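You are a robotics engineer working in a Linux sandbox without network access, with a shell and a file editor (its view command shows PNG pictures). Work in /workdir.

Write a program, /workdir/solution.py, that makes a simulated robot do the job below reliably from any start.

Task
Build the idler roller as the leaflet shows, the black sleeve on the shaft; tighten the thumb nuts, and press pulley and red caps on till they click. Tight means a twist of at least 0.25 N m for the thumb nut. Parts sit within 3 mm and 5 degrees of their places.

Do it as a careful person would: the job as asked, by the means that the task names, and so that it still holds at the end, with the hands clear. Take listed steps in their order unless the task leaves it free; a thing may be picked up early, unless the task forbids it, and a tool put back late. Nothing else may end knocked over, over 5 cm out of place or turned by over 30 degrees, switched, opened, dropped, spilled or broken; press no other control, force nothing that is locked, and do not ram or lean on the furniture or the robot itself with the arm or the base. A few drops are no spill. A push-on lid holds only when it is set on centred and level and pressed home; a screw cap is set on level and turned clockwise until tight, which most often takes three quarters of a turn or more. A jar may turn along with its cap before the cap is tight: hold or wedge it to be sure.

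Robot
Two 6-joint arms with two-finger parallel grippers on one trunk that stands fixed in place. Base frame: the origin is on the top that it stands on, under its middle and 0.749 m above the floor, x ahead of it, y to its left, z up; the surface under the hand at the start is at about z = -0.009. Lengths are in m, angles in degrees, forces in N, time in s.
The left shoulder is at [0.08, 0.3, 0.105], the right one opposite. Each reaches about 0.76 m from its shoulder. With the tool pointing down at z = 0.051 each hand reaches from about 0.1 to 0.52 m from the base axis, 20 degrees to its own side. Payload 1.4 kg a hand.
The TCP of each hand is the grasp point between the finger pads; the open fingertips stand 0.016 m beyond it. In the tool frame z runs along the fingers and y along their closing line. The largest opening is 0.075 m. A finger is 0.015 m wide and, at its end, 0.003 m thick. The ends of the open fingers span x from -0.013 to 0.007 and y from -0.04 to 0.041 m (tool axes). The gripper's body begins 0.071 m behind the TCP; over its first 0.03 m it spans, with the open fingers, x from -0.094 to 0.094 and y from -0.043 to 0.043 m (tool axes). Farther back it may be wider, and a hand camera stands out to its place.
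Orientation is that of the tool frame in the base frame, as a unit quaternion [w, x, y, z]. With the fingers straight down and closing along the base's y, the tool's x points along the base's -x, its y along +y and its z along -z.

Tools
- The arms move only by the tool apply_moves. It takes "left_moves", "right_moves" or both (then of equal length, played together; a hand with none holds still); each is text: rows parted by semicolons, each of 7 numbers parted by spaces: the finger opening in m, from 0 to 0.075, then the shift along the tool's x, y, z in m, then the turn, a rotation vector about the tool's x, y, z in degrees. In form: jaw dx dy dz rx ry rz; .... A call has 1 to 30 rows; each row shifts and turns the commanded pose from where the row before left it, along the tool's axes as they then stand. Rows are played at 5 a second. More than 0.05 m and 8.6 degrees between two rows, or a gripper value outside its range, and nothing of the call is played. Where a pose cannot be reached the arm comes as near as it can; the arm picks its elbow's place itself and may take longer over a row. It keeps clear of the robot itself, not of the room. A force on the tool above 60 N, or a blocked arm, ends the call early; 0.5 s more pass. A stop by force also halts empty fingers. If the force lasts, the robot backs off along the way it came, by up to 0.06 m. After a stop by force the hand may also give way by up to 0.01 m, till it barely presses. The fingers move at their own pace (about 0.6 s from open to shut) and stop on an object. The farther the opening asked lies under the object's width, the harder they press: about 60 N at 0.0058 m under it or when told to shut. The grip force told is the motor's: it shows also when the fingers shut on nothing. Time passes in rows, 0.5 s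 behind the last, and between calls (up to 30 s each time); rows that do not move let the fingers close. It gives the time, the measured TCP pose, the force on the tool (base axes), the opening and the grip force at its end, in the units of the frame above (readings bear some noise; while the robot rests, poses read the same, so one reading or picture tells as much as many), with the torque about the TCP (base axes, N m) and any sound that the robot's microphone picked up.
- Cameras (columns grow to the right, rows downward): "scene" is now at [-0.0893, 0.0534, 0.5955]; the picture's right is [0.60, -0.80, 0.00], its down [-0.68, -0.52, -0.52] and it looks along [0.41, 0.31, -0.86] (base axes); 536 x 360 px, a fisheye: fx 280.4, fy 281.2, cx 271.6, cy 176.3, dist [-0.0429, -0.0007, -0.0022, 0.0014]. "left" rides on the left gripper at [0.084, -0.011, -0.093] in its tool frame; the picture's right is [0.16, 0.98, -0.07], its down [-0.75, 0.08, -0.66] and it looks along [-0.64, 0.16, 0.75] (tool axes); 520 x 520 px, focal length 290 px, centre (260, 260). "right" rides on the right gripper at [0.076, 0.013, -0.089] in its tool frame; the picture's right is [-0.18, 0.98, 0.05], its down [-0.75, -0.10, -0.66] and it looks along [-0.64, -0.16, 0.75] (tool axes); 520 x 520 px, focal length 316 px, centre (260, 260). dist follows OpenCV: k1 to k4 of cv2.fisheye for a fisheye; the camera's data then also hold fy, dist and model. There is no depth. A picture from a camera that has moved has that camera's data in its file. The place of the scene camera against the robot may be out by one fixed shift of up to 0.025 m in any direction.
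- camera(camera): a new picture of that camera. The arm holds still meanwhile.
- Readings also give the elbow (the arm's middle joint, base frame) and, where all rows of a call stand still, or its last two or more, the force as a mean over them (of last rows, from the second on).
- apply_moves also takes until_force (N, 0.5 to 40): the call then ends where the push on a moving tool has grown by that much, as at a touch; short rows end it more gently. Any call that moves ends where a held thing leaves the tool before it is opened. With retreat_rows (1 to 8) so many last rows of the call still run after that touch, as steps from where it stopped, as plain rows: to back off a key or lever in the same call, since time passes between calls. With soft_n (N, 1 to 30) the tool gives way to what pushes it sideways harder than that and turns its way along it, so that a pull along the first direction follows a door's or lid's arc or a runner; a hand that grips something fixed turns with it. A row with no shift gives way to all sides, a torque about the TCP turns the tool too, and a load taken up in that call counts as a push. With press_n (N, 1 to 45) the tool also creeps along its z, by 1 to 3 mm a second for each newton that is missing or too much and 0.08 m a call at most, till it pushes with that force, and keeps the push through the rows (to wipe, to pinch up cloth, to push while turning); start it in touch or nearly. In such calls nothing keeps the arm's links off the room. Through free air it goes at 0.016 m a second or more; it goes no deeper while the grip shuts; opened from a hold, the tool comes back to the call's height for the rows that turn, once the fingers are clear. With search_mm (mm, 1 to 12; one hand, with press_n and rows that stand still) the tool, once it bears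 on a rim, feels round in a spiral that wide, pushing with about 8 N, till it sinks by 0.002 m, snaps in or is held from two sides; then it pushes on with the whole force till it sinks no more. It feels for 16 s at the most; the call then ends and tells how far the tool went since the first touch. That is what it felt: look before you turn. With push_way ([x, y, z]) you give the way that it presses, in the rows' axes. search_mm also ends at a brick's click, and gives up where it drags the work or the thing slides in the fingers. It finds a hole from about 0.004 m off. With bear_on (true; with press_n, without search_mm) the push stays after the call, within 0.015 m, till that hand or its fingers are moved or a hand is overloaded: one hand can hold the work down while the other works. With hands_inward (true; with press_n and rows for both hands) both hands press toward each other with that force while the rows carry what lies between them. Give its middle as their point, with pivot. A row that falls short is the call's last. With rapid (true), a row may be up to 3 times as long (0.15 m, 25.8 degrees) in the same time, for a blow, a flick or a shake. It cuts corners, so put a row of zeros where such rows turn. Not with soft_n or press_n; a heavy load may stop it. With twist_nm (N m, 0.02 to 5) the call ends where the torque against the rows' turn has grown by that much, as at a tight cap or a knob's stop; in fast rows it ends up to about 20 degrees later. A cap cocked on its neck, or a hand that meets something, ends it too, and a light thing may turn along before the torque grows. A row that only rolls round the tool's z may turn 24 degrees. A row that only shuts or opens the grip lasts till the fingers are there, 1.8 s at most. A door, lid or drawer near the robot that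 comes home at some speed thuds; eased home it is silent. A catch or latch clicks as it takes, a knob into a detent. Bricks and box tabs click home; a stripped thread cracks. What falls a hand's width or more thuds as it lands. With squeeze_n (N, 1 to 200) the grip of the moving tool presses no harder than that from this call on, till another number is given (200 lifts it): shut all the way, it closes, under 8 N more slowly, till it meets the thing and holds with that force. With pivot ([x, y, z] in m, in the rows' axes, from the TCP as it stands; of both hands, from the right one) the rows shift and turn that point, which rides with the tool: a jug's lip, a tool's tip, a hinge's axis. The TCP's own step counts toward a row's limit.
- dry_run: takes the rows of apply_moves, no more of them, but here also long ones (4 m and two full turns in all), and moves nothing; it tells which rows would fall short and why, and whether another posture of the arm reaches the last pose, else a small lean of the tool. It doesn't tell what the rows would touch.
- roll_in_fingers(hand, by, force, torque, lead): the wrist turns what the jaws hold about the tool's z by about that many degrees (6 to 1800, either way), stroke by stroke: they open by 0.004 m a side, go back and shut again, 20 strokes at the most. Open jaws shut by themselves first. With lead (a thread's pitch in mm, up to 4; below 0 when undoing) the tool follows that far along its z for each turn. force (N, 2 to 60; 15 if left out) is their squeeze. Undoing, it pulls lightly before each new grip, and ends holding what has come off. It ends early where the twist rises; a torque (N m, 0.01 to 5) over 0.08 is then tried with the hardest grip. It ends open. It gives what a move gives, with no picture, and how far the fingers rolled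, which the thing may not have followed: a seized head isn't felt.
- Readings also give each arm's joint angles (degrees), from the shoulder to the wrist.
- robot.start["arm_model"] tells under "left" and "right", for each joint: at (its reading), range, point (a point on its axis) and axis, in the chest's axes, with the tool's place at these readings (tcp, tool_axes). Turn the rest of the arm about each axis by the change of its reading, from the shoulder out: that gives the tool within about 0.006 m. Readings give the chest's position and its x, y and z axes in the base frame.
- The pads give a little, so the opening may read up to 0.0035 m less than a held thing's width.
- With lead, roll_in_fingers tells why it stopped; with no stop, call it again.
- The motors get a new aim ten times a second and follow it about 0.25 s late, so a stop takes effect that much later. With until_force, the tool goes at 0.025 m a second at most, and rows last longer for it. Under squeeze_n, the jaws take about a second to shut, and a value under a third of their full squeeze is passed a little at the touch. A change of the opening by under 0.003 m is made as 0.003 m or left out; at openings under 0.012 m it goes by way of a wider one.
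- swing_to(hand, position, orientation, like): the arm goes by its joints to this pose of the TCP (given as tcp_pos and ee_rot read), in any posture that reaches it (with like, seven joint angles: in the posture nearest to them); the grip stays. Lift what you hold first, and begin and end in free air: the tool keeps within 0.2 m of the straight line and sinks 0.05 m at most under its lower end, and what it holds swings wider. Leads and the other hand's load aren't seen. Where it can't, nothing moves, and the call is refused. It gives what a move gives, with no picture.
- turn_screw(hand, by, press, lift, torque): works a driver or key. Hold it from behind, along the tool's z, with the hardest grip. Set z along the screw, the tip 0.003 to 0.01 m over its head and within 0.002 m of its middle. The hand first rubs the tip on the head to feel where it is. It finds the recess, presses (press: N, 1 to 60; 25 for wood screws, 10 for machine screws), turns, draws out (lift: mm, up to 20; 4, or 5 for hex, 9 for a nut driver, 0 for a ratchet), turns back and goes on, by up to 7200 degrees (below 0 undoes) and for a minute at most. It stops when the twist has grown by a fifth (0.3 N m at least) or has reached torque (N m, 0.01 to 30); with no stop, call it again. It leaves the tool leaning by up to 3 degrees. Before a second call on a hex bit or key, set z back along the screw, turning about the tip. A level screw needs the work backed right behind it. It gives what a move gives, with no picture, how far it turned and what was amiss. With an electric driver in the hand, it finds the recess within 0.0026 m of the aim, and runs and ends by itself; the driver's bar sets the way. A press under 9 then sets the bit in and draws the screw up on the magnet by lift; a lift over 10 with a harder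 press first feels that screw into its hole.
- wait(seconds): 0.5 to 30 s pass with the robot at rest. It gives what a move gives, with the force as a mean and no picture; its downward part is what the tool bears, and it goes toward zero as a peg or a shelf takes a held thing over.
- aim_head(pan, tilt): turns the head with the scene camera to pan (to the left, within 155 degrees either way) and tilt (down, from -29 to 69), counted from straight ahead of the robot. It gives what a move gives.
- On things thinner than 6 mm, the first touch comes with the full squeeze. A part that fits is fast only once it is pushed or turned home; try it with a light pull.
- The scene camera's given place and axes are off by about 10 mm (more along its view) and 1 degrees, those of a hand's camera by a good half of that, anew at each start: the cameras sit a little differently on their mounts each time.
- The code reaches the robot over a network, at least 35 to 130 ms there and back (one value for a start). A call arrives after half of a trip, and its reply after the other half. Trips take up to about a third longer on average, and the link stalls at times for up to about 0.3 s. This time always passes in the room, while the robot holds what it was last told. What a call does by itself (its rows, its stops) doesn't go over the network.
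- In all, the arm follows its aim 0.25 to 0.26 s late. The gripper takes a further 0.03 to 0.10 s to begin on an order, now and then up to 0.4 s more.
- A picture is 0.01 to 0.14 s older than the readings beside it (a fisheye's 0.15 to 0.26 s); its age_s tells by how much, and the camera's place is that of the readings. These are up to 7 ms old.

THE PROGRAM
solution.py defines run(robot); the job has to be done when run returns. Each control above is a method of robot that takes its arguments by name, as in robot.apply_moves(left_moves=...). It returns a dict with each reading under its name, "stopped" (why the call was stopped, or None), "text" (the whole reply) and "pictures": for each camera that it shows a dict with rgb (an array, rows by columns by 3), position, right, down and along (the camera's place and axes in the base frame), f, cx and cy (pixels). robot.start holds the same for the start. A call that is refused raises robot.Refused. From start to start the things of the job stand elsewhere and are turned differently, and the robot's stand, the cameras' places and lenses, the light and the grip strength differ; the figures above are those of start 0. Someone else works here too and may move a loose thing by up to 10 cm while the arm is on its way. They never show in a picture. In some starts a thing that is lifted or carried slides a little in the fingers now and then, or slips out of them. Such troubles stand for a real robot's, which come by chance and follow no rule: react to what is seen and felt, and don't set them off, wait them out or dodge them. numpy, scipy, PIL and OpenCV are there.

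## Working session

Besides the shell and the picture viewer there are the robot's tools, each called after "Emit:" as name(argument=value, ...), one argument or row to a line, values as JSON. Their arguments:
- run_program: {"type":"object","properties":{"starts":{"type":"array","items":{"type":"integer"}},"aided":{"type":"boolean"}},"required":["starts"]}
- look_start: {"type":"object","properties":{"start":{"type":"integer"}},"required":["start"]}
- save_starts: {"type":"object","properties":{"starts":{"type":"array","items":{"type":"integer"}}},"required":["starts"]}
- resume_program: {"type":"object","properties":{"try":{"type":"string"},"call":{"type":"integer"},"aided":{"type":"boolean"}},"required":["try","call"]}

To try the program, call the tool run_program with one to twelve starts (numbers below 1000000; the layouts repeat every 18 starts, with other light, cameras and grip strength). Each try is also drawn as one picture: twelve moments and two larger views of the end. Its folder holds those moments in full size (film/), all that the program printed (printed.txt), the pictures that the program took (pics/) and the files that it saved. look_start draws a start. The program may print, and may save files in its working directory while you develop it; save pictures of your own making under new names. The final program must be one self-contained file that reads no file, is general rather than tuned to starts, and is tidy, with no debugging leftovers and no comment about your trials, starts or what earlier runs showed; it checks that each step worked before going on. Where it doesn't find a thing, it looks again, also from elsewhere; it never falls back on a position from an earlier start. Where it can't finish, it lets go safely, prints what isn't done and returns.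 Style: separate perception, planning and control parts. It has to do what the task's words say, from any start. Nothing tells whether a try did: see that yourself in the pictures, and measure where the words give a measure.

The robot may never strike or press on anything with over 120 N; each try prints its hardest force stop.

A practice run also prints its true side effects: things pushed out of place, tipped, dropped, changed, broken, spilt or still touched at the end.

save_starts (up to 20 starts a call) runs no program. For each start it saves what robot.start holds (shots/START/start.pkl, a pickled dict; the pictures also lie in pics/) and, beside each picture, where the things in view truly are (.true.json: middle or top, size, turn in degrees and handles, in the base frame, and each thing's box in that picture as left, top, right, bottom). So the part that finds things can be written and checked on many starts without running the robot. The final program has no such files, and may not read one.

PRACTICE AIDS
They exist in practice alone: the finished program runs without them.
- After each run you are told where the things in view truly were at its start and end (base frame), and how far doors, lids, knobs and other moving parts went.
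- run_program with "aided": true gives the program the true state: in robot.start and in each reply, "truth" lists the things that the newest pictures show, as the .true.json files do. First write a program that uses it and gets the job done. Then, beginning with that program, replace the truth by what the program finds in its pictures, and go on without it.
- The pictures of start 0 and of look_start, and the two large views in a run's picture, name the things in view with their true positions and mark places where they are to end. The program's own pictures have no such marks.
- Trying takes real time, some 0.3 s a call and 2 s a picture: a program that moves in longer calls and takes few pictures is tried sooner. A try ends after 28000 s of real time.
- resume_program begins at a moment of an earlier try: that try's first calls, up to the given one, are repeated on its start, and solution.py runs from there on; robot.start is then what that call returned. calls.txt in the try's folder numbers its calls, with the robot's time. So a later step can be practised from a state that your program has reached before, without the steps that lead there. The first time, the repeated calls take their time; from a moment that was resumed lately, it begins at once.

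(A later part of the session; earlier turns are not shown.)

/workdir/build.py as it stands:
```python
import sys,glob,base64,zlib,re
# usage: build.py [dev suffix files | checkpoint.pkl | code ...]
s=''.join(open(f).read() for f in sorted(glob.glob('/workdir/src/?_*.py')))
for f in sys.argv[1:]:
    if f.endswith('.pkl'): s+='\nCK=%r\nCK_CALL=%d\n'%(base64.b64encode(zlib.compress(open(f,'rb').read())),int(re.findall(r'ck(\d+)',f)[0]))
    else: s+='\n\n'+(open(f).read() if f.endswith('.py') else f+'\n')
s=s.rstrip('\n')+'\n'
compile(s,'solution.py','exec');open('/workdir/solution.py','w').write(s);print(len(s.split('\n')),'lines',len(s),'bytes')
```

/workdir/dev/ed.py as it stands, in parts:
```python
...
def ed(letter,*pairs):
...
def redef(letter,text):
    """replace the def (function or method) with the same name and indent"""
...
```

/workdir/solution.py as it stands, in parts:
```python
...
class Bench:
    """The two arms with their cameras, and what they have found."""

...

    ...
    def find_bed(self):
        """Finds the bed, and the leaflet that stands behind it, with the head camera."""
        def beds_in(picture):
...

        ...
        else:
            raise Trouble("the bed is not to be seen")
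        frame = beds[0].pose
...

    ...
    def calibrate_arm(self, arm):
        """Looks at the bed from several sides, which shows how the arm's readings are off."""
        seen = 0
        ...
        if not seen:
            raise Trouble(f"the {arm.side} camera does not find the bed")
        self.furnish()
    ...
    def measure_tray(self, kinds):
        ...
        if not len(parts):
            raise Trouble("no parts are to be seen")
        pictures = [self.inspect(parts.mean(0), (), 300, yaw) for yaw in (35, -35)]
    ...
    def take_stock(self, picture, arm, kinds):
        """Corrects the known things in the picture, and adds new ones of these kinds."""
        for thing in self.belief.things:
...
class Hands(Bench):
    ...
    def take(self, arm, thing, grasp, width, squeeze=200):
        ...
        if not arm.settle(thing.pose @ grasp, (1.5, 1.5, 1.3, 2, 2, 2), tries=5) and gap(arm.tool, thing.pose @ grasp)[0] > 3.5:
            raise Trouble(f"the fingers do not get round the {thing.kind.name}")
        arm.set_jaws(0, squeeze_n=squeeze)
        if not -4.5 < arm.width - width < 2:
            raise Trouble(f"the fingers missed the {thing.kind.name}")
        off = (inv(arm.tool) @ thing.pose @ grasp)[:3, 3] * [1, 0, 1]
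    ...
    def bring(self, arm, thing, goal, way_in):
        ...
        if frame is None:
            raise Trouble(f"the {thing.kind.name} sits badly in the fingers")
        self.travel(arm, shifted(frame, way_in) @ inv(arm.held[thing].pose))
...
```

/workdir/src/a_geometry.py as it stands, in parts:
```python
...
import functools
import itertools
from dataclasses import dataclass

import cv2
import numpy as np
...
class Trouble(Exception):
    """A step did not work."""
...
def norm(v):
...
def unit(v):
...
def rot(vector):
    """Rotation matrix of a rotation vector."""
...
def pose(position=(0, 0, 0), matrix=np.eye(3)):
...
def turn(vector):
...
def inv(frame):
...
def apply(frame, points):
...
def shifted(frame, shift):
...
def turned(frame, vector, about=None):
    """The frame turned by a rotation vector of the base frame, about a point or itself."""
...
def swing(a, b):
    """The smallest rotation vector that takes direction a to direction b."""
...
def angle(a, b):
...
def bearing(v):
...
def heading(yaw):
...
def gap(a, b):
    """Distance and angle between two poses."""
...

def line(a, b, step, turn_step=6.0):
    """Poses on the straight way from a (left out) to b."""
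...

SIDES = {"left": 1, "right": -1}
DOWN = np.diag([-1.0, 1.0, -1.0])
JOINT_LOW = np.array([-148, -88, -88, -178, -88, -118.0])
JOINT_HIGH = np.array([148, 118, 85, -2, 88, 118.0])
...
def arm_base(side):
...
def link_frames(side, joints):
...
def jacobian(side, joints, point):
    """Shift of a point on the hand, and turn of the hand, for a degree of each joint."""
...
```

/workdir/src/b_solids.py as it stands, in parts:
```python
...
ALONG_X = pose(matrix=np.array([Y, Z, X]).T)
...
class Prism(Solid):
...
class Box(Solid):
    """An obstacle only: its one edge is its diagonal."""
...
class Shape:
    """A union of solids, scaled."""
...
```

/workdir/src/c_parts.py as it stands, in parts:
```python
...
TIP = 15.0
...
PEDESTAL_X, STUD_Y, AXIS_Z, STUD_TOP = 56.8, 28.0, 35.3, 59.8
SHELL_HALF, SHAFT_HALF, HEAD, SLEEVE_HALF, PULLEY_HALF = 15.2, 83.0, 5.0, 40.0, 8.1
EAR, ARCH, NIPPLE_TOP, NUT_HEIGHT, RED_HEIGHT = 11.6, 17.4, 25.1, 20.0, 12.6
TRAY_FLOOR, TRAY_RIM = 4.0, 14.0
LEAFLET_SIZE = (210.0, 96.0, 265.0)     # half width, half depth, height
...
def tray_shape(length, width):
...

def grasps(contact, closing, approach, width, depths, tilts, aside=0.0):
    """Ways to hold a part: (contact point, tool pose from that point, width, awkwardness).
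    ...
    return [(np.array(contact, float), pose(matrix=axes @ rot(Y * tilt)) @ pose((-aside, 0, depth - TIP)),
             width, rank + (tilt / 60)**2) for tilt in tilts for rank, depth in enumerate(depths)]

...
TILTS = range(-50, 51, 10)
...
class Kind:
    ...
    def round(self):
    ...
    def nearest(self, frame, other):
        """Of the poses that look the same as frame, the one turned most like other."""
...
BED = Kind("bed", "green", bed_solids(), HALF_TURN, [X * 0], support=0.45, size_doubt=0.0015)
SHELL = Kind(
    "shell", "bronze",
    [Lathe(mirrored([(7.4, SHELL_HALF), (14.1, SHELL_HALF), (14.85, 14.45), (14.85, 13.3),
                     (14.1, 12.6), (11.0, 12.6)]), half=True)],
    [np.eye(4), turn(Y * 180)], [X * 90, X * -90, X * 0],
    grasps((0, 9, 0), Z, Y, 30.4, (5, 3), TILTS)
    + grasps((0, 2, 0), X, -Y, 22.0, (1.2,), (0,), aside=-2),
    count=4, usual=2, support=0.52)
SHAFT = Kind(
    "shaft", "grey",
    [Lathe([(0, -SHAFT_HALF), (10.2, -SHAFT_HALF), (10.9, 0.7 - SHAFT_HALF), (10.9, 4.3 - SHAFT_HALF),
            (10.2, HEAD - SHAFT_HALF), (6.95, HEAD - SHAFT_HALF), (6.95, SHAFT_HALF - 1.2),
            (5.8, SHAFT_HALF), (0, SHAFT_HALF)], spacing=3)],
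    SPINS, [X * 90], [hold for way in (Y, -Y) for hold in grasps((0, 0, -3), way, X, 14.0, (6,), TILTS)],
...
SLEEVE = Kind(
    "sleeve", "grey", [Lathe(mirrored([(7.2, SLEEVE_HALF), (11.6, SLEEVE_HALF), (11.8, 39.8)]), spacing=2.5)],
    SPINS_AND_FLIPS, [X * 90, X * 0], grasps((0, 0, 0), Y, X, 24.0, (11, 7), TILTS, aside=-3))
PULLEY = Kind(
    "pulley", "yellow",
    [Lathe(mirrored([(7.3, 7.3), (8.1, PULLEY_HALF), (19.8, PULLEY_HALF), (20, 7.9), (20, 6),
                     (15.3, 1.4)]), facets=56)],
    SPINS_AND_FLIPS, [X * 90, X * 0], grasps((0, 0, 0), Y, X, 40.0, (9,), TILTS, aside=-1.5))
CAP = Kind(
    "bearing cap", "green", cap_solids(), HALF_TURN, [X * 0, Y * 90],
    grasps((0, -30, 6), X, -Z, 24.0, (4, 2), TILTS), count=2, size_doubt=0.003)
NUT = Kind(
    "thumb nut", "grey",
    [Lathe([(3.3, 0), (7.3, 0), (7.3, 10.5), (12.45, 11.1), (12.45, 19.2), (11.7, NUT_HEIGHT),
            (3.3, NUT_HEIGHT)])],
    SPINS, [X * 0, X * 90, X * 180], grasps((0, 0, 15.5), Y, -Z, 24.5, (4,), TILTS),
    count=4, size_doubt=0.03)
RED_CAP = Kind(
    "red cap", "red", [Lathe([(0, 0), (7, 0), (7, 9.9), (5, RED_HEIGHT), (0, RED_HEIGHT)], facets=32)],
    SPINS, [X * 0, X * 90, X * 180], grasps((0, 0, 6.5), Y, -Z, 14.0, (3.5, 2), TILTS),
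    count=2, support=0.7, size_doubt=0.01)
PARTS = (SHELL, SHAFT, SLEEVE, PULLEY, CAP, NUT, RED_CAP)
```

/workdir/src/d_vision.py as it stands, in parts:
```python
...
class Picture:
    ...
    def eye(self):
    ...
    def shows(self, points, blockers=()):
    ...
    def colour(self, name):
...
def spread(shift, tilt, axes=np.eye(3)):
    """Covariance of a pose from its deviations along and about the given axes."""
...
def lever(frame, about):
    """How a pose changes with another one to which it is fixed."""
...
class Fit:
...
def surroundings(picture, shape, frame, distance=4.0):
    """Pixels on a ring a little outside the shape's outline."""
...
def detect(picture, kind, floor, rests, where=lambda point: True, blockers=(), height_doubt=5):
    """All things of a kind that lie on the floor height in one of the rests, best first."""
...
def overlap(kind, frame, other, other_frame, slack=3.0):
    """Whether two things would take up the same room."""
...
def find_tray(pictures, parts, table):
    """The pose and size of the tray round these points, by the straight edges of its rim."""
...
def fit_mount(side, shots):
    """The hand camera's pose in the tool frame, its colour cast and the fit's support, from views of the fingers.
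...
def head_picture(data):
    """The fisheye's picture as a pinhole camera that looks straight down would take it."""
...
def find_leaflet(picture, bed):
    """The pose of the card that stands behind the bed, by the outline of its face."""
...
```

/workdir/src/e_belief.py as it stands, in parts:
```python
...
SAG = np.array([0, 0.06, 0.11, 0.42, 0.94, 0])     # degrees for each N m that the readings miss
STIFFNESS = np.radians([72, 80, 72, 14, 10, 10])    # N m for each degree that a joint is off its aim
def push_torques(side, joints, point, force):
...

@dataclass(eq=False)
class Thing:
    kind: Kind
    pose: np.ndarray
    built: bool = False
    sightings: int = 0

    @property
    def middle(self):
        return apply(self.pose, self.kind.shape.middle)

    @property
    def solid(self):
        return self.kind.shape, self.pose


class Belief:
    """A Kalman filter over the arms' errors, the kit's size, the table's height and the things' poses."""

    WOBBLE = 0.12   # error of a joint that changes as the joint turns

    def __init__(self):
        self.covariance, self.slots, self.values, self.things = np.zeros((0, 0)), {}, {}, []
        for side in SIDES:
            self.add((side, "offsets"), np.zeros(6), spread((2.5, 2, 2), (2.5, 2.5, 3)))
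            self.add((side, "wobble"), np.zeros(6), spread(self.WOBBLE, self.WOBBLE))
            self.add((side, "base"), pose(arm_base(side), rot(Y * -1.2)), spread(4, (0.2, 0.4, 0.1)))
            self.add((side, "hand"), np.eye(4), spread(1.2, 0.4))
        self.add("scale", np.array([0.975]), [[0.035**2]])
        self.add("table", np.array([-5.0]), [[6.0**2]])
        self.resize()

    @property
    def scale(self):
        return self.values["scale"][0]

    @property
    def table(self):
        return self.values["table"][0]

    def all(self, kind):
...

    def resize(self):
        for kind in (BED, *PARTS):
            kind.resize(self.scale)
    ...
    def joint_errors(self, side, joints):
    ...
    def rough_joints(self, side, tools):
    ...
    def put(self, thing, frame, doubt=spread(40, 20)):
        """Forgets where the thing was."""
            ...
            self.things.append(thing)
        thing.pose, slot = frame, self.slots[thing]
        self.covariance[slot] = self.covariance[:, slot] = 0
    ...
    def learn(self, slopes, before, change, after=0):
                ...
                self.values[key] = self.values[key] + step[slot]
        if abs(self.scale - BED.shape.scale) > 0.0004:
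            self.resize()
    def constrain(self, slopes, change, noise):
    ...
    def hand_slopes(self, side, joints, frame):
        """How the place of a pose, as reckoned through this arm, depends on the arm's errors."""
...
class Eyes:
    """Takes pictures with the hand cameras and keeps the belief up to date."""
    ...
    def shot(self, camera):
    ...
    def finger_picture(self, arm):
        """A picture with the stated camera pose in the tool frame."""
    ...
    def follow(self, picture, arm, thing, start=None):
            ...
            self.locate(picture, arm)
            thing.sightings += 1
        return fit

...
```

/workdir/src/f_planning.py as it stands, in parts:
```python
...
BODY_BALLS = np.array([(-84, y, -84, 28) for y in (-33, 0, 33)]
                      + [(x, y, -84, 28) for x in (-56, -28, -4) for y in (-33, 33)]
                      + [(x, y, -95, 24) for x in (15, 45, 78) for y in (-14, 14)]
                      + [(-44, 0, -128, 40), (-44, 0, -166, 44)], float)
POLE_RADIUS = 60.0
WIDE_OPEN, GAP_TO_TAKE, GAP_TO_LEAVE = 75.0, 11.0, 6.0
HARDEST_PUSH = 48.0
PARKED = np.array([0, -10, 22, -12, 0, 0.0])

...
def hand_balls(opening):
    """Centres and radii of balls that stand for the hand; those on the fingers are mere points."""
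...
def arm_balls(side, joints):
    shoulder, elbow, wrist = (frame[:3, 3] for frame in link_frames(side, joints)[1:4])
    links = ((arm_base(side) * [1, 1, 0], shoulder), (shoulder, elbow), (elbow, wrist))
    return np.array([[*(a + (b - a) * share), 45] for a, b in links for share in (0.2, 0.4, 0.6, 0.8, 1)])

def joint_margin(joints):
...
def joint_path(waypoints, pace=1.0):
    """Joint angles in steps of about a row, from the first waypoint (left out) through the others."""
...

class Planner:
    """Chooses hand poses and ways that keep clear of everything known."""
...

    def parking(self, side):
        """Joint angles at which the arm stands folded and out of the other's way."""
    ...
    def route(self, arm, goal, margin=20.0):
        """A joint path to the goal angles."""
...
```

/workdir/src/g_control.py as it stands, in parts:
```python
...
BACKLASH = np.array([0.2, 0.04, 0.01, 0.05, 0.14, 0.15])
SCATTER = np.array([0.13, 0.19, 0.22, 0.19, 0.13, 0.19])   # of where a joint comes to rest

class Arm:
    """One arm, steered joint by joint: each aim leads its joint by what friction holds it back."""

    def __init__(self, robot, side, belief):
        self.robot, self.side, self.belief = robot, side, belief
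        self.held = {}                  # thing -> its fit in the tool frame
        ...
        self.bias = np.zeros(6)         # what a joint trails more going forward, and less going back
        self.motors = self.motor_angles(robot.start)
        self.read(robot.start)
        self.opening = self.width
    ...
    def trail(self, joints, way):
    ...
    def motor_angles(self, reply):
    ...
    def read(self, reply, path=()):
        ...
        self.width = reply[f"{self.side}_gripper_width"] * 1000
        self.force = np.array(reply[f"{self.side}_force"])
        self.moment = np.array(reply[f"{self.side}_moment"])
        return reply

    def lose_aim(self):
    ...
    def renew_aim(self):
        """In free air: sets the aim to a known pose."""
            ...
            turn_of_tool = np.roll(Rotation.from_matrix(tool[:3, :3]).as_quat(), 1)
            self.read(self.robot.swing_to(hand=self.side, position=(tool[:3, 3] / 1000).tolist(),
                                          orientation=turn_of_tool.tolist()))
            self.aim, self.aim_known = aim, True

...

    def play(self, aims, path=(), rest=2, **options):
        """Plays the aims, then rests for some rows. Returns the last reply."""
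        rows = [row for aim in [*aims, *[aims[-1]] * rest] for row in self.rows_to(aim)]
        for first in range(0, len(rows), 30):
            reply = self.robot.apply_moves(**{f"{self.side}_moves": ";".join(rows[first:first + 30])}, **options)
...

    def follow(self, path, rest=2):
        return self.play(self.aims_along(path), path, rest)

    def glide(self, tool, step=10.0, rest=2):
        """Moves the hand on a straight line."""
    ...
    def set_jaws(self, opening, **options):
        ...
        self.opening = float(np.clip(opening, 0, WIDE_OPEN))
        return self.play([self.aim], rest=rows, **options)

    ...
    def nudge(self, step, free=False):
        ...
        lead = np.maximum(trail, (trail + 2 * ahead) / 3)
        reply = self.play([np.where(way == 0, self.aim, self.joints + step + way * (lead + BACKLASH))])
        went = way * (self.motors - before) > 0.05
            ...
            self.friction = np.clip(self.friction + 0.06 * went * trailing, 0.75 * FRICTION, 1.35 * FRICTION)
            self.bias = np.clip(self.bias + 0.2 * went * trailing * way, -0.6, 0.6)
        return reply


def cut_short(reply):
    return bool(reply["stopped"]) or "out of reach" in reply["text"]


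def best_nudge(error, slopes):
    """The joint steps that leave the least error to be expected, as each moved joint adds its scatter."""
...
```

```bash
cd /workdir && cp -r src src_v1 && cat > /tmp/e1.py <<'E'
exec(open('/workdir/dev/ed.py').read())
ed('a','import itertools\n','import itertools\nimport re\nfrom collections.abc import Callable\n',
'def line(a, b, step','''def way_in(frame, shift):
    """Poses on a straight way that begins this shift away from the frame and ends at it."""
    return [shifted(frame, shift * share) for share in (1, 0.3, 0)]


def line(a, b, step''')
ed('c','def grasps(contact, closing, approach, width, depths, tilts, aside=0.0):','def grasps(contact, closing, approach, width, depths, tilts, aside=0.0, awkward=0):',
'width, rank + (tilt / 60)**2)','width, awkward + rank + (tilt / 60)**2)',
'''    grasps((0, 9, 0), Z, Y, 30.4, (5, 3), TILTS)
    + grasps((0, 2, 0), X, -Y, 22.0, (1.2,), (0,), aside=-2),''','''    grasps((0, 9, 0), Z, Y, 30.4, (5, 3), TILTS) + grasps((0, 11, 0), Z, -Y, 30.4, (6,), TILTS)
    + grasps((0, 2, 0), X, -Y, 22.0, (1.7,), (0,), aside=-1),''',
'grasps((0, 0, 0), Y, X, 24.0, (11, 7), TILTS, aside=-3))','\n    grasps((0, 0, 0), Y, X, 24.0, (6,), TILTS, aside=1) + grasps((0, 0, -20), Y, X, 24.0, (6,), TILTS, aside=1, awkward=3))',
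'SPINS_AND_FLIPS, [X * 90, X * 0], \n','SPINS_AND_FLIPS, [X * 90, X * 0],\n',
'SPINS_AND_FLIPS, [X * 90, X * 0], grasps((0, 0, 0), Y, X, 40.0, (9,), TILTS, aside=-1.5))',
'SPINS, [X * 90, X * 0], [hold for way in (Y, -Y) for hold in grasps((0, 0, 0), way, X, 40.0, (8, 4), TILTS, aside=-1)])')
ed('e','''    built: bool = False
    sightings: int = 0
''','''    place: np.ndarray | None = None     # on the bed, once it is built in
''','            thing.sightings += 1\n','',
'''        self.resize()

    @property
    def scale''','''        self.resize()
        self.bed = Thing(BED, np.eye(4))

    @property
    def scale''',
'''    def resize(self):
        for kind''','''    def loose(self, kinds=PARTS):
        return [thing for thing in self.things if thing.kind in kinds and thing.place is None]

    def resize(self):
        for kind''',
'thing.pose, slot = frame, self.slots[thing]','thing.pose, thing.place, slot = frame, None, self.slots[thing]',
'''        if abs(self.scale - BED''','''        for thing in self.things:
            if thing.place is not None:
                self.mount(thing, thing.place)
        if abs(self.scale - BED''')
redef('e','''
    def shake(self, thing, shift, yaw):
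        """The thing may have slid over the table by about this much."""
        slot = self.slots[thing]
        self.covariance[slot, slot] += spread((shift, shift, 0), (0, 0, yaw))

    def mount(self, thing, place):
        """From now on the thing goes with the bed."""
        thing.pose, thing.place = self.bed.pose @ place, place
''')
redef('e','''
    def tie(self, thing, place, doubt):
        """The thing is about at this place on the bed."""
        self.put(thing, self.bed.pose @ place)
        self.constrain({thing: np.eye(6), self.bed: -lever(thing.pose, self.bed.pose)}, np.zeros(6), doubt)
''')
s=open('/workdir/src/f_planning.py').read()
head=s[:s.index('class Planner:')];tail=s[s.index('    def parking(self'):]
mid='''@dataclass
class Errand:
    """A part is to be held at these poses in turn; the wish rates the hand's poses at the last one."""

    stations: list
    sides: tuple = tuple(SIDES)
    wish: Callable = lambda tools: 0


@dataclass
class Leg:
    """Which hand takes which thing how, and where it lays it down if it cannot run the errand itself."""

    thing: Thing
    side: str
    grasp: np.ndarray
    width: float
    stopover: Errand | None


class Planner:
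    """Chooses hand poses and ways that keep clear of everything known."""

    def __init__(self, belief, arms):
        self.belief, self.arms = belief, arms
        self.furniture = []     # (shape, pose over the table) of what never moves

    def fixed_solids(self):
        return [(shape, shifted(frame, Z * self.belief.table)) for shape, frame in self.furniture]

    def room(self, balls, ignored=()):
        """The distance of each ball from all that stands on the table, where that is small."""
        points, radii = balls[..., :3], balls[..., 3]
        distance = norm(points[..., :2]) - POLE_RADIUS
        for shape, frame in [thing.solid for thing in self.belief.things if thing not in ignored] + self.fixed_solids():
            local = apply(inv(frame), points)
            near = norm(local - np.clip(local, shape.low, shape.high)) < radii + 30
            if near.any():
                distance[near] = np.minimum(distance[near], shape.distance(local[near]))
        return distance - radii

    def placed(self, side, joints, balls):
        """Balls that ride on the hand, followed by those of the arm, in the base frame."""
        return np.vstack([np.c_[apply(self.belief.tool(side, joints), balls[:, :3]), balls[:, 3]],
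                          arm_balls(side, joints + self.belief.values[side, "offsets"])])

    def clearance(self, side, joints, opening, held={}, ignored=(), others=None):
        """Least distance from anything else, for each of a list of joint angles.

        The other arm counts where it stands, or else at each of the joint angles in others.
        """
        balls = hand_balls(round(opening))
        for thing, grip in held.items():
            points = thing.kind.shape.points
            points = apply(grip.pose, points[::len(points) // 50 + 1])
            balls = np.vstack([balls, np.c_[points, np.zeros(len(points))]])
        balls = np.array([self.placed(side, each, balls)[:-7] for each in joints])
        distance = np.minimum(self.room(balls, [*held, *ignored]), balls[..., 2] - balls[..., 3] - self.belief.table)
        other = self.arms[OPPOSITE[side]]
        hand = np.vstack([hand_balls(round(other.width))[:-len(BODY_BALLS):5] + [0, 0, 0, 6], BODY_BALLS])
        for each in [other.joints] if others is None else others:
            theirs = self.placed(other.side, each, hand)
            apart = (cdist(balls[..., :3].reshape(-1, 3), theirs[:, :3]) - theirs[:, 3]).min(1)
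            distance = np.minimum(distance, apart.reshape(distance.shape) - balls[..., 3] - ARMS_APART)
        return distance.min(1)

    def strain(self, side, tools):
        """How awkward each hand pose is for the arm; infinite where it cannot be reached."""
        joints = self.belief.rough_joints(side, tools)
        margin = joint_margin(joints)
        body = tools[..., :3, :3] @ BODY_BALLS[:, :3].T + tools[..., :3, 3:]
        from_base = np.linalg.norm(body[..., :2, :] - arm_base(side)[:2, None], axis=-2).min(-1)
        strain = ((np.maximum(12 - margin, 0) / 5)**2 + (np.maximum(170 - from_base, 0) / 25)**2
                  + (np.maximum(-45 - joints[..., 2], 0) / 8)**2 + (joints[..., 5] / 200)**2
                  + 6 * (1 + tools[..., 2, 2]))
        above = (body[..., 2, :] - BODY_BALLS[:, 3]).min(-1) - self.belief.table
        return np.where((margin > 3) & (from_base > 115) & (joints[..., 2] > -64) & (above > 2), strain, np.inf)

    def choose(self, side, ways, opening, ignored=(), extra=0, others=(), tries=60):
        """The cost and index of the best of some ways, each a row of hand poses."""
        costs, best = self.strain(side, np.array(ways)).mean(1) + extra, (np.inf, None)
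        for index in np.argsort(costs)[:tries]:
            if costs[index] >= best[0]:
                break
            joints = [self.belief.joints(side, tool) for tool in ways[index]]
            clearance = self.clearance(side, joints, opening, ignored=ignored, others=others).min()
            if clearance > -1:
                best = min(best, (costs[index] + max(4 - clearance, 0)**2 / 4, index), key=lambda each: each[0])
        return best

    def reach(self, side, thing, errand, grasp, opening):
        """The cost of an errand by this grasp, and the best of the turns that leave the thing looking the same."""
        if side not in errand.sides:
            return np.inf, None
        turns = np.array(thing.kind.symmetries)
        ways = np.array(errand.stations) @ turns[:, None] @ grasp
        cost, index = self.choose(side, ways, opening, [thing], errand.wish(ways[:, -1]), tries=16)
        return cost, None if index is None else turns[index]

    def stopovers(self, kind, holds):
        """Poses in which a part can lie on the free table between the arms, and the strain of each hold there."""
        spots = np.array([(x, y, self.belief.table) for x in range(120, 481, 30) for y in range(-150, 151, 30)])
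        room = self.room(np.c_[spots + Z * 5, np.full(len(spots), kind.shape.radius + 20)])
        remote = norm((spots[:, :2] - [200, 0]) * [0.4, 1]) - 4 * np.minimum(room, 25) + 1000 * (room < 0)
        frames, strains = [], []
        for rank, rest in enumerate(kind.rests):
            lying = kind.lying(rest, 0, np.zeros(3))
            floors = np.array([pose(spot, rot(Z * yaw)) for spot in spots[np.argsort(remote)[:12]] for yaw in range(0, 360, 20)])
            table = np.full((len(floors), len(holds)), np.inf)
            for column, (side, grasp, width) in enumerate(holds):
                tools = lying @ np.array(kind.symmetries) @ grasp
                balls = hand_balls(round(width + GAP_TO_TAKE))
                tools = tools[(tools[:, 2, :3] @ balls[:, :3].T + tools[:, 2, 3:] - balls[:, 3]).min(1) > 0]
                if len(tools):
                    table[:, column] = self.strain(side, floors[:, None] @ tools).min(1)
            frames += list(floors @ lying)
            strains.append(table + 5 * (rank >= kind.usual))
        return frames, np.vstack(strains)

    def first_leg(self, things, errand):
        """How the cheapest way begins to run an errand with one of these things, which are all alike."""
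        kind = things[0].kind
        holds = [(side, grasp, width) for side in SIDES for grasp, width in zip(kind.grasps, kind.widths)]
        awkward = np.tile(kind.awkward, len(SIDES))

        def taking(thing, frame, hold):
            side, grasp, width = holds[hold]
            return self.reach(side, thing, Errand(way_in(frame, Z * LOOK_HEIGHT)), grasp, width + GAP_TO_TAKE)

        ending = awkward + [self.reach(side, things[0], errand, grasp, width + GAP_TO_LEAVE)[0] for side, grasp, width in holds]
        starting = np.array([[taking(thing, thing.pose, hold)[0] for hold in range(len(holds))] for thing in things])
        frames, strains = self.stopovers(kind, holds)
        for _ in range(200):
            to_go = ending
            for _ in range(MOST_STOPOVERS):
                onward = strains + to_go
                through = awkward + strains + STOPOVER_COST + onward.min(1, keepdims=True)
                to_go = np.minimum(ending, through.min(0))
            which, hold = np.unravel_index(np.argmin(starting + to_go), starting.shape)
            if not np.isfinite(starting[which, hold] + to_go[hold]):
                break
            thing, stop, (side, grasp, width) = things[which], through[:, hold].argmin(), holds[hold]
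            direct = ending[hold] <= to_go[hold]
            blocked = [each for each in (hold, onward[stop].argmin()) if not direct and taking(thing, frames[stop], each)[1] is None]
            if not blocked:
                thing.pose = thing.pose @ taking(thing, thing.pose, hold)[1]
                return Leg(thing, side, grasp, width, None if direct else Errand(way_in(frames[stop], Z * 25)))
            strains[stop, blocked] = np.inf
        raise Trouble(f"no hand can bring the {kind.name} to its place")

    def view(self, side, mount, point, distance, yaw=0, pitch=15):
        """A hand pose whose camera sees the point in front of the fingers; yaw is from the arm's own."""
        outward = bearing(point - arm_base(side))
        tools, extra = [], []
        for tilt, spin, ahead, share in itertools.product(range(0, 61, 5), range(-100, 101, 20), (22, 30), (1, 0.85, 1.2)):
            seen = mount[:3, 3] + rot(Y * -ahead) @ Z * distance * share
            tools.append(pose(point, rot(Z * outward) @ rot(Y * -tilt) @ rot(Z * spin) @ DOWN) @ pose(-seen))
            extra.append(((tilt - pitch) / 15)**2 + ((spin - yaw) / 30)**2 + (ahead > 22) + (share != 1))
        low = np.array(tools)[:, 2, 3] < point[2] + 0.25 * distance
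        _, index = self.choose(side, [way_in(tool, Z * -20) for tool in tools], WIDE_OPEN, extra=np.where(low, np.inf, extra))
        return None if index is None else tools[index]

    def pushing(self, side, point, way, opening, others):
        """A hand pose whose fingertips stand just before a face at this point, and can push it hard along a way."""
        corners = np.array([(x, y * (opening / 2 + 1), TIP) for x in (-5, 7) for y in (-1, 1)])
        tools = []
        for rise, yaw in itertools.product(range(15, 90, 5), range(0, 360, 10)):
            along = heading(bearing(way) + yaw) * np.cos(np.radians(rise)) - Z * np.sin(np.radians(rise))
            if angle(along, way) > (35 if way[2] < -0.5 else 70):
                continue
            for roll in range(0, 360, 180 if opening else 20):
                closing = rot(along * roll) @ unit(np.cross(way, along))
                axes = np.array([np.cross(closing, along), closing, along]).T
                ahead = corners @ axes.T @ way
                foremost = axes @ np.average(corners, 0, np.exp(ahead / 2))
                tools.append(pose(point - foremost - way * (ahead.max() - foremost @ way + GAP_TO_PUSH), axes))
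        tools = np.array(tools)
        tools, extra = tools[np.isfinite(self.strain(side, tools))], []
        for tool, joints in zip(tools, self.belief.rough_joints(side, tools)):
            torques = push_torques(side, joints, point, way * HARDEST_PUSH)
            give = torques * (1 / STIFFNESS + SAG)
            extra.append(4 * np.radians(give) @ torques - 6 * tool[2, 2] if joint_margin(joints + give) > 2 else np.inf)
        ways = [[shifted(tool, Z * 5 - 20 * way), tool] for tool in tools]
        index = self.choose(side, ways, opening, extra=np.array(extra), others=others, tries=400)[1] if ways else None
        return None if index is None else tools[index]

    def stroke(self, side, frames, grasp):
        """The longest row of turns, clockwise, through which a hand can spin a thing at each of these poses."""
        spins = bearing(frames[0][:3, 3] - arm_base(side)) - bearing(-(frames[0] @ grasp)[:3, 0]) + np.arange(112, -113, -8)
        turns = np.array([turn(Z * spin) for spin in spins])
        able = self.strain(side, np.array(frames) @ turns[:, None] @ grasp).max(1) < 8
        rows = [list(row) for can, row in itertools.groupby(range(len(spins)), lambda index: able[index]) if can]
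        return turns[max(rows, key=len, default=[])]

'''
head=head.replace('POLE_RADIUS = 60.0\nWIDE_OPEN, GAP_TO_TAKE, GAP_TO_LEAVE = 75.0, 11.0, 6.0\nHARDEST_PUSH = 48.0\n','POLE_RADIUS, ARMS_APART, LOOK_HEIGHT = 60.0, 20.0, 45.0\nWIDE_OPEN, GAP_TO_TAKE, GAP_TO_LEAVE, GAP_TO_PUSH = 75.0, 11.0, 8.0, 4.0\nHARDEST_PUSH = 52\nSTOPOVER_COST, MOST_STOPOVERS = 4.0, 2\n')
head=head.replace('''    links = ((arm_base(side) * [1, 1, 0], shoulder), (shoulder, elbow), (elbow, wrist))
    return np.array([[*(a + (b - a) * share), 45] for a, b in links for share in (0.2, 0.4, 0.6, 0.8, 1)])''','''    links = ((wrist, elbow), (elbow, shoulder), (shoulder, arm_base(side) * [1, 1, 0]))
    return np.array([[*(a + (b - a) * share), 45] for a, b in links for share in (0, 0.2, 0.4, 0.6, 0.8)])''')
open('/workdir/src/f_planning.py','w').write(head+mid+tail)
ed('a','SIDES = {"left": 1, "right": -1}\n','SIDES = {"left": 1, "right": -1}\nOPPOSITE = {"left": "right", "right": "left"}\n')

ed('g','''    def __init__(self, robot, side, belief):
        self.robot, self.side, self.belief = robot, side, belief''','''    def __init__(self, link, side, belief):
        self.link, self.side, self.belief = link, side, belief''',
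'''self.motors = self.motor_angles(robot.start)
        self.read(robot.start)''','''self.motors = self.motor_angles(link.robot.start)
        self.read(link.robot.start)''',
'''        self.force = np.array(reply[f"{self.side}_force"])
        self.moment = np.array(reply[f"{self.side}_moment"])
        return reply
''','''        self.moment = np.array(reply[f"{self.side}_moment"])
''',
'''            self.read(self.robot.swing_to(hand=self.side, position=(tool[:3, 3] / 1000).tolist(),
                                          orientation=turn_of_tool.tolist()))
''','''            self.link.call("swing_to", {self: ()}, hand=self.side, position=(tool[:3, 3] / 1000).tolist(),
                           orientation=turn_of_tool.tolist())
''',
'''def cut_short(reply):
    return bool(reply["stopped"]) or "out of reach" in reply["text"]


''','',
'        reply = self.play([np.where','        self.play([np.where','''-0.6, 0.6)
        return reply
''','''-0.6, 0.6)
''',
'SCATTER = np','SHOULDER = np.eye(6)[1]\nSCATTER = np')
redef('g','''
    def play(self, aims, path=(), rest=2, **options):
        self.link.play({self: aims}, rest, {self: path}, **options)
''')
redef('g','''
    def follow(self, path, rest=2):
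        self.play(self.aims_along(path), path, rest)
''')
redef('g','''
    def glide(self, tool, step=10.0):
        """Moves the hand on a straight line."""
        self.follow([self.belief.joints(self.side, each) for each in line(self.tool, tool, step)])

    def sink(self, depth):
        """Lowers the hand by the shoulder alone, so that the other joints add no scatter."""
        step = SHOULDER * depth / -jacobian(self.side, self.joints, self.tool[:3, 3])[2, 1]
        self.follow(joint_path([self.joints, self.joints + step], 0.1 if depth > 0 else 0.4))

    def raised(self, frame, height):
        """The pose from which a carried pose sinks by this height to the frame."""
        shoulder = link_frames(self.side, self.joints + self.belief.values[self.side, "offsets"])[1]
        axis, pivot = shoulder[:3, 1], shoulder[:3, 3]
        return turned(frame, axis * np.degrees(height / np.cross(axis, frame[:3, 3] - pivot)[2]), pivot)

    def lead_for(self, force):
        """How far the aims have to lead the joints for the hand to give this force."""
        return push_torques(self.side, self.joints, self.tool[:3, 3], force) / STIFFNESS
''')
ed('g','        return self.play([self.aim], rest=rows, **options)','        self.play([self.aim], rest=rows, **options)')
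s=open('/workdir/src/g_control.py').read().rstrip('\n')+'''


class Push:
    """A hand that stands in touch, and pushes from there as the aims lead its joints."""

    def __init__(self, arm, point, way):
        self.arm, self.tool, self.point, self.way = arm, arm.tool, point, way

    def aim(self, force, aside=0, shift=0):
        """The aim for a force along the way and another aside, with the hand shifted from where it began."""
        belief, side, force = self.arm.belief, self.arm.side, self.way * force + aside
        joints = belief.joints(side, shifted(self.tool, shift))
        torques = push_torques(side, joints + belief.joint_errors(side, joints), self.point + shift, force)
        friction = SHOULDER * self.arm.trail(joints, 0) * np.clip(-force[2] / 2.5, -1, 1)
        return joints + torques * (1 / STIFFNESS + SAG) + friction


class Link:
    """The way to the robot: it plays the arms' aims, keeps their readings fresh and counts the clicks heard."""

    def __init__(self, robot, belief):
        self.robot, self.clicks = robot, 0
        self.arms = {side: Arm(self, side, belief) for side in SIDES}

    def call(self, name, paths, **arguments):
        """Makes a call that moves some arms along about these paths."""
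        try:
            reply = getattr(self.robot, name)(**arguments)
            problem = reply["stopped"] or ("out of reach" in reply["text"] and "a pose was out of reach")
        except self.robot.Refused as refusal:
            reply, problem = self.robot.wait(seconds=0.5), str(refusal)
        self.clicks += bool(re.search("heard:.*(snap|click)", reply["text"]))
        for arm in self.arms.values():
            arm.read(reply, () if problem else paths.get(arm, ()))
        if problem:
            for arm in paths:
                arm.lose_aim()
            raise Trouble(problem)

    def play(self, aims, rest=2, paths={}, **options):
        """Plays the aims of one arm or both, then rests for some rows."""
        rows = {arm: [row for aim in aims[arm] for row in arm.rows_to(aim)] for arm in aims}
        count = max(map(len, rows.values())) + rest
        for arm in rows:
            rows[arm] += arm.rows_to(arm.aim) * (count - len(rows[arm]))
        for first in range(0, count, 30):
            moves = {f"{arm.side}_moves": ";".join(rows[arm][first:first + 30]) for arm in rows}
            self.call("apply_moves", {arm: paths.get(arm, ())[first:first + 30] for arm in rows}, **moves, **options)

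    def ramp(self, aims, rows=4):
        self.play({arm: np.linspace(arm.aim, aim, rows + 1)[1:] for arm, aim in aims.items()})

    def relax(self, *arms):
        """Takes the push off hands that stand in touch."""
        self.play({arm: [arm.motors] for arm in arms}, rest=0)

    def wriggle(self, pushes, force, offsets, done):
        """Keeps pushing while the first hand feels its way from offset to offset, till something is done."""
        feeler, drag = pushes[0], 1.2

        def short_of(offset):
            left = feeler.tool[:3, 3] + offset - feeler.arm.tool[:3, 3]
            return left - feeler.way * (left @ feeler.way)

        if not done():
            self.ramp({push.arm: push.aim(force) for push in pushes})
        for offset in offsets:
            if done():
                return True
            way = unit(short_of(offset))
            self.ramp({feeler.arm: feeler.aim(force, way * drag, offset)}, rows=3)
            drag = np.clip(drag + 0.2 * short_of(offset) @ way, 0.5, 4)
        return done()

    def press(self, pushes, travel):
        """Pushes ever harder till a click is heard, the first hand giving chase by some travel; then eases off."""
        clicks, shifts = self.clicks, [push.way * travel * (push is pushes[0]) for push in pushes]
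        for force in range(4, HARDEST_PUSH + 1, 6):
            self.ramp({push.arm: push.aim(force, shift=shift) for push, shift in zip(pushes, shifts)})
            if self.clicks > clicks:
                break
        self.ramp({push.arm: push.aim(0) for push in pushes}, rows=10)


'''
open('/workdir/src/g_control.py','w').write(s)
E
python /tmp/e1.py && cat > src/h_scene.py <<'E'
# ======================================================================================
# The job: getting to know the bench
# ======================================================================================

BLUE_TRAY, GREY_TRAY = (SHELL, SHAFT, SLEEVE, PULLEY), (CAP, NUT, RED_CAP)
CRADLES = {SHAFT: 4.0, SLEEVE: 7.2}     # how far above its tray's floor a part lies


class Bench:
    """The two arms with their cameras, and what they have found."""

    def __init__(self, robot):
        self.robot, self.belief = robot, Belief()
        self.link, self.eyes = Link(robot, self.belief), Eyes(robot, self.belief)
        self.arms, self.bed = self.link.arms, self.belief.bed
        self.planner = Planner(self.belief, self.arms)
        self.leaflet, self.trays = None, []
        self.last_poses = {}    # kind -> where a part of it was known to be before it got lost

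    def nearest_arms(self, point):
        return sorted(self.arms.values(), key=lambda arm: norm(arm_base(arm.side) - point))

    def park(self, arm):
        goal = self.planner.parking(arm.side)
        if abs(goal - arm.joints).max() > 5:
            arm.renew_aim()
            arm.follow(self.planner.route(arm, goal), rest=0)

    def travel(self, arm, tool, opening=None, alone=True):
        if alone:
            self.park(self.arms[OPPOSITE[arm.side]])
        arm.renew_aim()
        arm.bias = np.zeros(6)
        arm.opening = arm.opening if opening is None else opening
        arm.follow(self.planner.route(arm, self.belief.joints(arm.side, tool)))

    def picture_of(self, point, distance, yaw, pitch=15, arms=None):
        """A picture of a point, and the arm that took it: the best placed one, if any can."""
        for arm in arms or self.nearest_arms(point):
            tool = self.planner.view(arm.side, self.eyes.mounts[arm.side], point, distance, yaw, pitch)
            if tool is not None:
                self.travel(arm, tool, WIDE_OPEN)
                return self.eyes.picture(arm), arm
        return None, None

    def prepare(self):
        self.belief.things, self.trays = [], []
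        for arm in self.arms.values():
            self.calibrate_camera(arm)
            arm.follow(joint_path([arm.joints, np.r_[arm.joints[0], PARKED[1:]]]), rest=0)
        self.find_bed()
        for arm in self.nearest_arms(self.bed.middle):
            self.calibrate_arm(arm)
        for kinds, way in ((GREY_TRAY, 1), (BLUE_TRAY, -1)):
            self.last_poses.update(dict.fromkeys(kinds, self.bed.pose @ pose(X * 300 * way) @ ALONG_X))
            self.survey(kinds, tidy=True)
            self.measure_tray(kinds)

    def calibrate_camera(self, arm):
        arm.renew_aim()
        shots = []
        for opening in (WIDE_OPEN, 15, 45):
            arm.set_jaws(opening)
            shots.append((self.eyes.finger_picture(arm), round(arm.width, 1)))
        self.eyes.mounts[arm.side], self.eyes.whites[arm.side], support = fit_mount(arm.side, shots)
        return support

    def find_bed(self):
        """Finds the bed, and the leaflet that stands behind it, with the head camera."""
        def beds_in(picture):
            return detect(picture, BED, self.belief.table, BED.rests, lambda point: norm(point[:2]) < 620, height_doubt=0.3)

        for pan in (0, 35, -35, 15, -15):
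            self.robot.aim_head(pan=pan, tilt=55)
            beds = beds_in(head_picture(self.eyes.shot("scene")))
            if beds:
                break
        else:
            raise Trouble("the bed is not to be seen")
        frame = beds[0].pose
        frame = pose((*frame[:2, 3], self.belief.table), rot(Z * (bearing(frame[:, 0]) % 180 - 180)))
        self.belief.put(self.bed, frame, spread((25, 25, 40), 3))
        self.belief.lay(self.bed, frame, 0.05, spread(0, 0.02))
        self.robot.aim_head(pan=float(bearing(apply(frame, Y * 250))), tilt=45)
        _, leaflet = find_leaflet(head_picture(self.eyes.shot("scene")), frame)
        self.leaflet = inv(frame) @ leaflet
        self.furnish()

    def furnish(self):
        """Tells the planner of the leaflet, the wall behind it and the trays, which were measured from the bed."""
        half, depth, height = LEAFLET_SIZE
        card = Shape([Prism([(-depth - 5, 0), (depth, 0), (0, height + 10)], -half - 5, half + 5, ALONG_X, spacing=50)])
        wall = Shape([Box(-1500, 1500, depth, depth + 200, -100, 1000)])
        origin = shifted(self.bed.pose, Z * -self.belief.table)
        self.planner.furniture = [(shape, origin @ place) for shape, place in [(card, self.leaflet), (wall, self.leaflet), *self.trays]]

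    def spot_bed(self, picture, arm):
        """Whether the bed is found in a picture, though it may be well off where it was believed to be."""
        fits = detect(picture, BED, self.belief.table, BED.rests, lambda point: norm(point - self.bed.middle) < 160, height_doubt=20)
        return any(self.eyes.follow(picture, arm, self.bed, BED.nearest(fit.pose, self.bed.pose)) for fit in fits[:1])

    def calibrate_arm(self, arm):
        """Looks at the bed from several sides, which shows how the arm's readings are off."""
        seen = False
        for distance, yaw, pitch in ((300, 0, 30), (250, 50, 15), (200, 0, 5), (250, -50, 15), (230, 0, 40)):
            picture, _ = self.picture_of(self.bed.middle, distance, yaw, pitch, [arm])
            if picture and seen:
                self.eyes.follow(picture, arm, self.bed)
            elif picture:
                seen = self.spot_bed(picture, arm)
        if not seen:
            raise Trouble(f"the {arm.side} camera does not find the bed")
        self.furnish()

    def check_bed(self):
        """Makes sure of where the bed stands."""
        for yaw in (0, 40, -40, 80, -80):
            picture, arm = self.picture_of(self.bed.middle, 290, yaw)
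            if picture and self.eyes.follow(picture, arm, self.bed):
                return
            self.belief.shake(self.bed, 30, 8)
            if picture and self.spot_bed(picture, arm):
                return
        raise Trouble("the bed is not to be seen")

    def survey(self, kinds, tidy=False):
        """Looks over the bench, outward from where they were last, till all parts of these kinds are found.

        Tidy parts lie in their trays the usual way up; others may lie anyhow.
        """
        around, known = self.last_poses[kinds[0]][:3, 3] * [1, 1, 0], list(self.belief.things)
        spots = np.array([(x, y, self.belief.table) for x in range(40, 760, 25) for y in range(-800, 801, 25)])
        spots = spots[norm(spots - around) < 380]
        for shape, frame in self.planner.fixed_solids()[:None if tidy else 2]:
            spots = spots[shape.distance(apply(inv(frame), spots + Z * 5)) > 10]
        unseen = np.ones(len(spots))
        for attempt in range(14):
            found = [thing.middle for thing in self.belief.things if thing not in known]
            missing = [kind for kind in kinds if len(self.belief.all(kind)) < kind.count]
            if not missing:
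                return
            chance = unseen * np.exp(-norm(spots - np.mean([around, *found], 0))**2 / (2 * 100**2))
            near = cdist(spots, spots) < 85
            index = np.argmax(near @ chance)
            unseen[near[index]] *= 0.6
            picture, arm = self.picture_of(spots[index], 230, (0, 30, -30)[attempt % 3])
            if picture:
                self.take_stock(picture, arm, missing, tidy)
                unseen[picture.frames(spots, 40) & picture.shows(spots) & (norm(spots - picture.eye) < 280)] *= 0.3

    def measure_tray(self, kinds):
        if not self.belief.loose(kinds):
            raise Trouble("no parts are to be seen")
        pictures = []
        for yaw in (35, -35):
            parts = np.array([thing.middle for thing in self.belief.loose(kinds)])
            picture, arm = self.picture_of(parts.mean(0), 300, yaw)
            if picture:
                self.take_stock(picture, arm, ())
                pictures.append(picture)
        frame, size = find_tray(pictures, parts, self.belief.table)
        self.trays.append((tray_shape(*size), inv(self.bed.pose) @ frame))
        self.furnish()

    def take_stock(self, picture, arm, kinds, tidy=False):
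        """Corrects the known things in the picture, and adds new ones of these kinds."""
        for thing in self.belief.loose((BED, *PARTS)):
            if picture.frames(thing.middle) and norm(thing.middle - picture.eye) < 380:
                self.eyes.follow(picture, arm, thing)
        for kind in kinds:
            floor = self.belief.table + TRAY_FLOOR + tidy * CRADLES.get(kind, 0)
            for fit in detect(picture, kind, floor, kind.rests[:kind.usual if tidy else None],
                              lambda point: norm(point - picture.eye) < 380, self.planner.fixed_solids()[:1]):
                on_blue = picture.colour("blue")[surroundings(picture, kind.shape, fit.pose)].mean() > 0.7
                if (len(self.belief.all(kind)) < kind.count and (on_blue or not tidy or kind not in CRADLES)
                        and not any(overlap(kind, fit.pose, other.kind, other.pose, 8 * tidy) for other in self.belief.things)):
                    # The pulley's faces look alike, but only the one that faced outward in the tray can go outward.
                    reversed_pulley = kind is PULLEY and fit.pose[:3, 2] @ self.last_poses[kind][:3, 2] < 0
                    thing = Thing(kind, fit.pose @ turn(X * 180 * reversed_pulley))
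                    seen = thing.pose
                    self.belief.put(thing, seen)
                    self.lay(thing, floor if tidy else None)
                    self.eyes.follow(picture, arm, thing, seen)

    def lay(self, thing, floor=None):
        """Tells the belief that the thing lies in one of its rests, at this height or on whatever is under it."""
        kind, axis = thing.kind, thing.pose[:3, 2]
        height_doubt, tilt_doubt = 0.6, spread(0, 0.3)
        if floor is None:
            under = np.r_[thing.middle[:2], self.belief.table + TRAY_FLOOR / 2]
            in_tray = any(shape.distance(apply(inv(frame), [under])) < 0 for shape, frame in self.planner.fixed_solids())
            floor = self.belief.table + in_tray * (TRAY_FLOOR + CRADLES.get(kind, 0) / 2)
            height_doubt += in_tray * CRADLES.get(kind, 0) / 2
        if kind is not CAP and abs(axis[2]) < 0.7:
            resting = turned(thing.pose, swing(axis, unit(axis * [1, 1, 0])))
            tilt_doubt = spread(0, (0.3, 0.3, 0.3 if kind is SHELL and thing.pose[2, 1] > 0.9 else 60), resting)
            if kind is SHELL and thing.pose[2, 1] > 0.9:
                resting = turned(resting, swing(resting[:3, 1], Z))
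        else:
            up = thing.pose[:3, np.argmax(abs(thing.pose[2, :3]))]
            resting = turned(thing.pose, swing(up, Z * np.sign(up[2])))
        resting = shifted(resting, Z * (floor - apply(resting, kind.shape.points)[:, 2].min()))
        self.belief.lay(thing, resting, height_doubt, tilt_doubt)

    def forget(self, thing):
        self.last_poses[thing.kind] = thing.pose
        self.belief.things.remove(thing)


E
cat > src/i_handling.py <<'E'
# ======================================================================================
# The job: taking things, putting them down and pushing them
# ======================================================================================

FINGERTIPS = np.array([1, 0, TIP])


def spiral(way, count=18):
    """Offsets that circle a way ever wider."""
    across = unit(np.cross(way, X if abs(way[2]) > 0.5 else Z))
    return [rot(way * 62 * k) @ across * (0.8 + 0.11 * k) for k in range(count)]


class Hands(Bench):
    """Takes things and brings them to a place on the bed, watching with the hand camera all the way."""

    def __init__(self, robot):
        super().__init__(robot)
        self.origins = {}   # held thing -> the pose from which it was taken

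    def look(self, arm, *things):
        """Takes a picture; returns which of the things, held or not, are missed in it."""
        picture = self.eyes.picture(arm)
        return [thing for thing in things
                if not (self.eyes.follow_held if thing in arm.held else self.eyes.follow)(picture, arm, thing)]

    def see(self, arm, *things):
        """Takes a picture that has to show these things; looks a little farther for those that it misses."""
        missed = self.look(arm, *things)
        for thing in missed:
            self.belief.shake(thing, 6, 4 if thing is self.bed else 12)
        for thing in missed and self.look(arm, *missed):
            if thing is not self.bed and thing not in arm.held:
                self.forget(thing)
            raise Trouble(f"the {thing.kind.name} is not where it was")

    def measure(self, arm, thing, shift, tilt, picture=None):
        """Whether a built-in thing is seen; if so its place, doubtful by this much in its own axes, is corrected."""
        place, picture = thing.place, picture or self.eyes.picture(arm)
        self.belief.shake(self.bed, 1, 0.5)
        if not self.eyes.follow(picture, arm, self.bed):
            return False
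        self.belief.tie(thing, place, spread(shift, tilt, thing.pose))
        seen = self.eyes.follow(picture, arm, thing)
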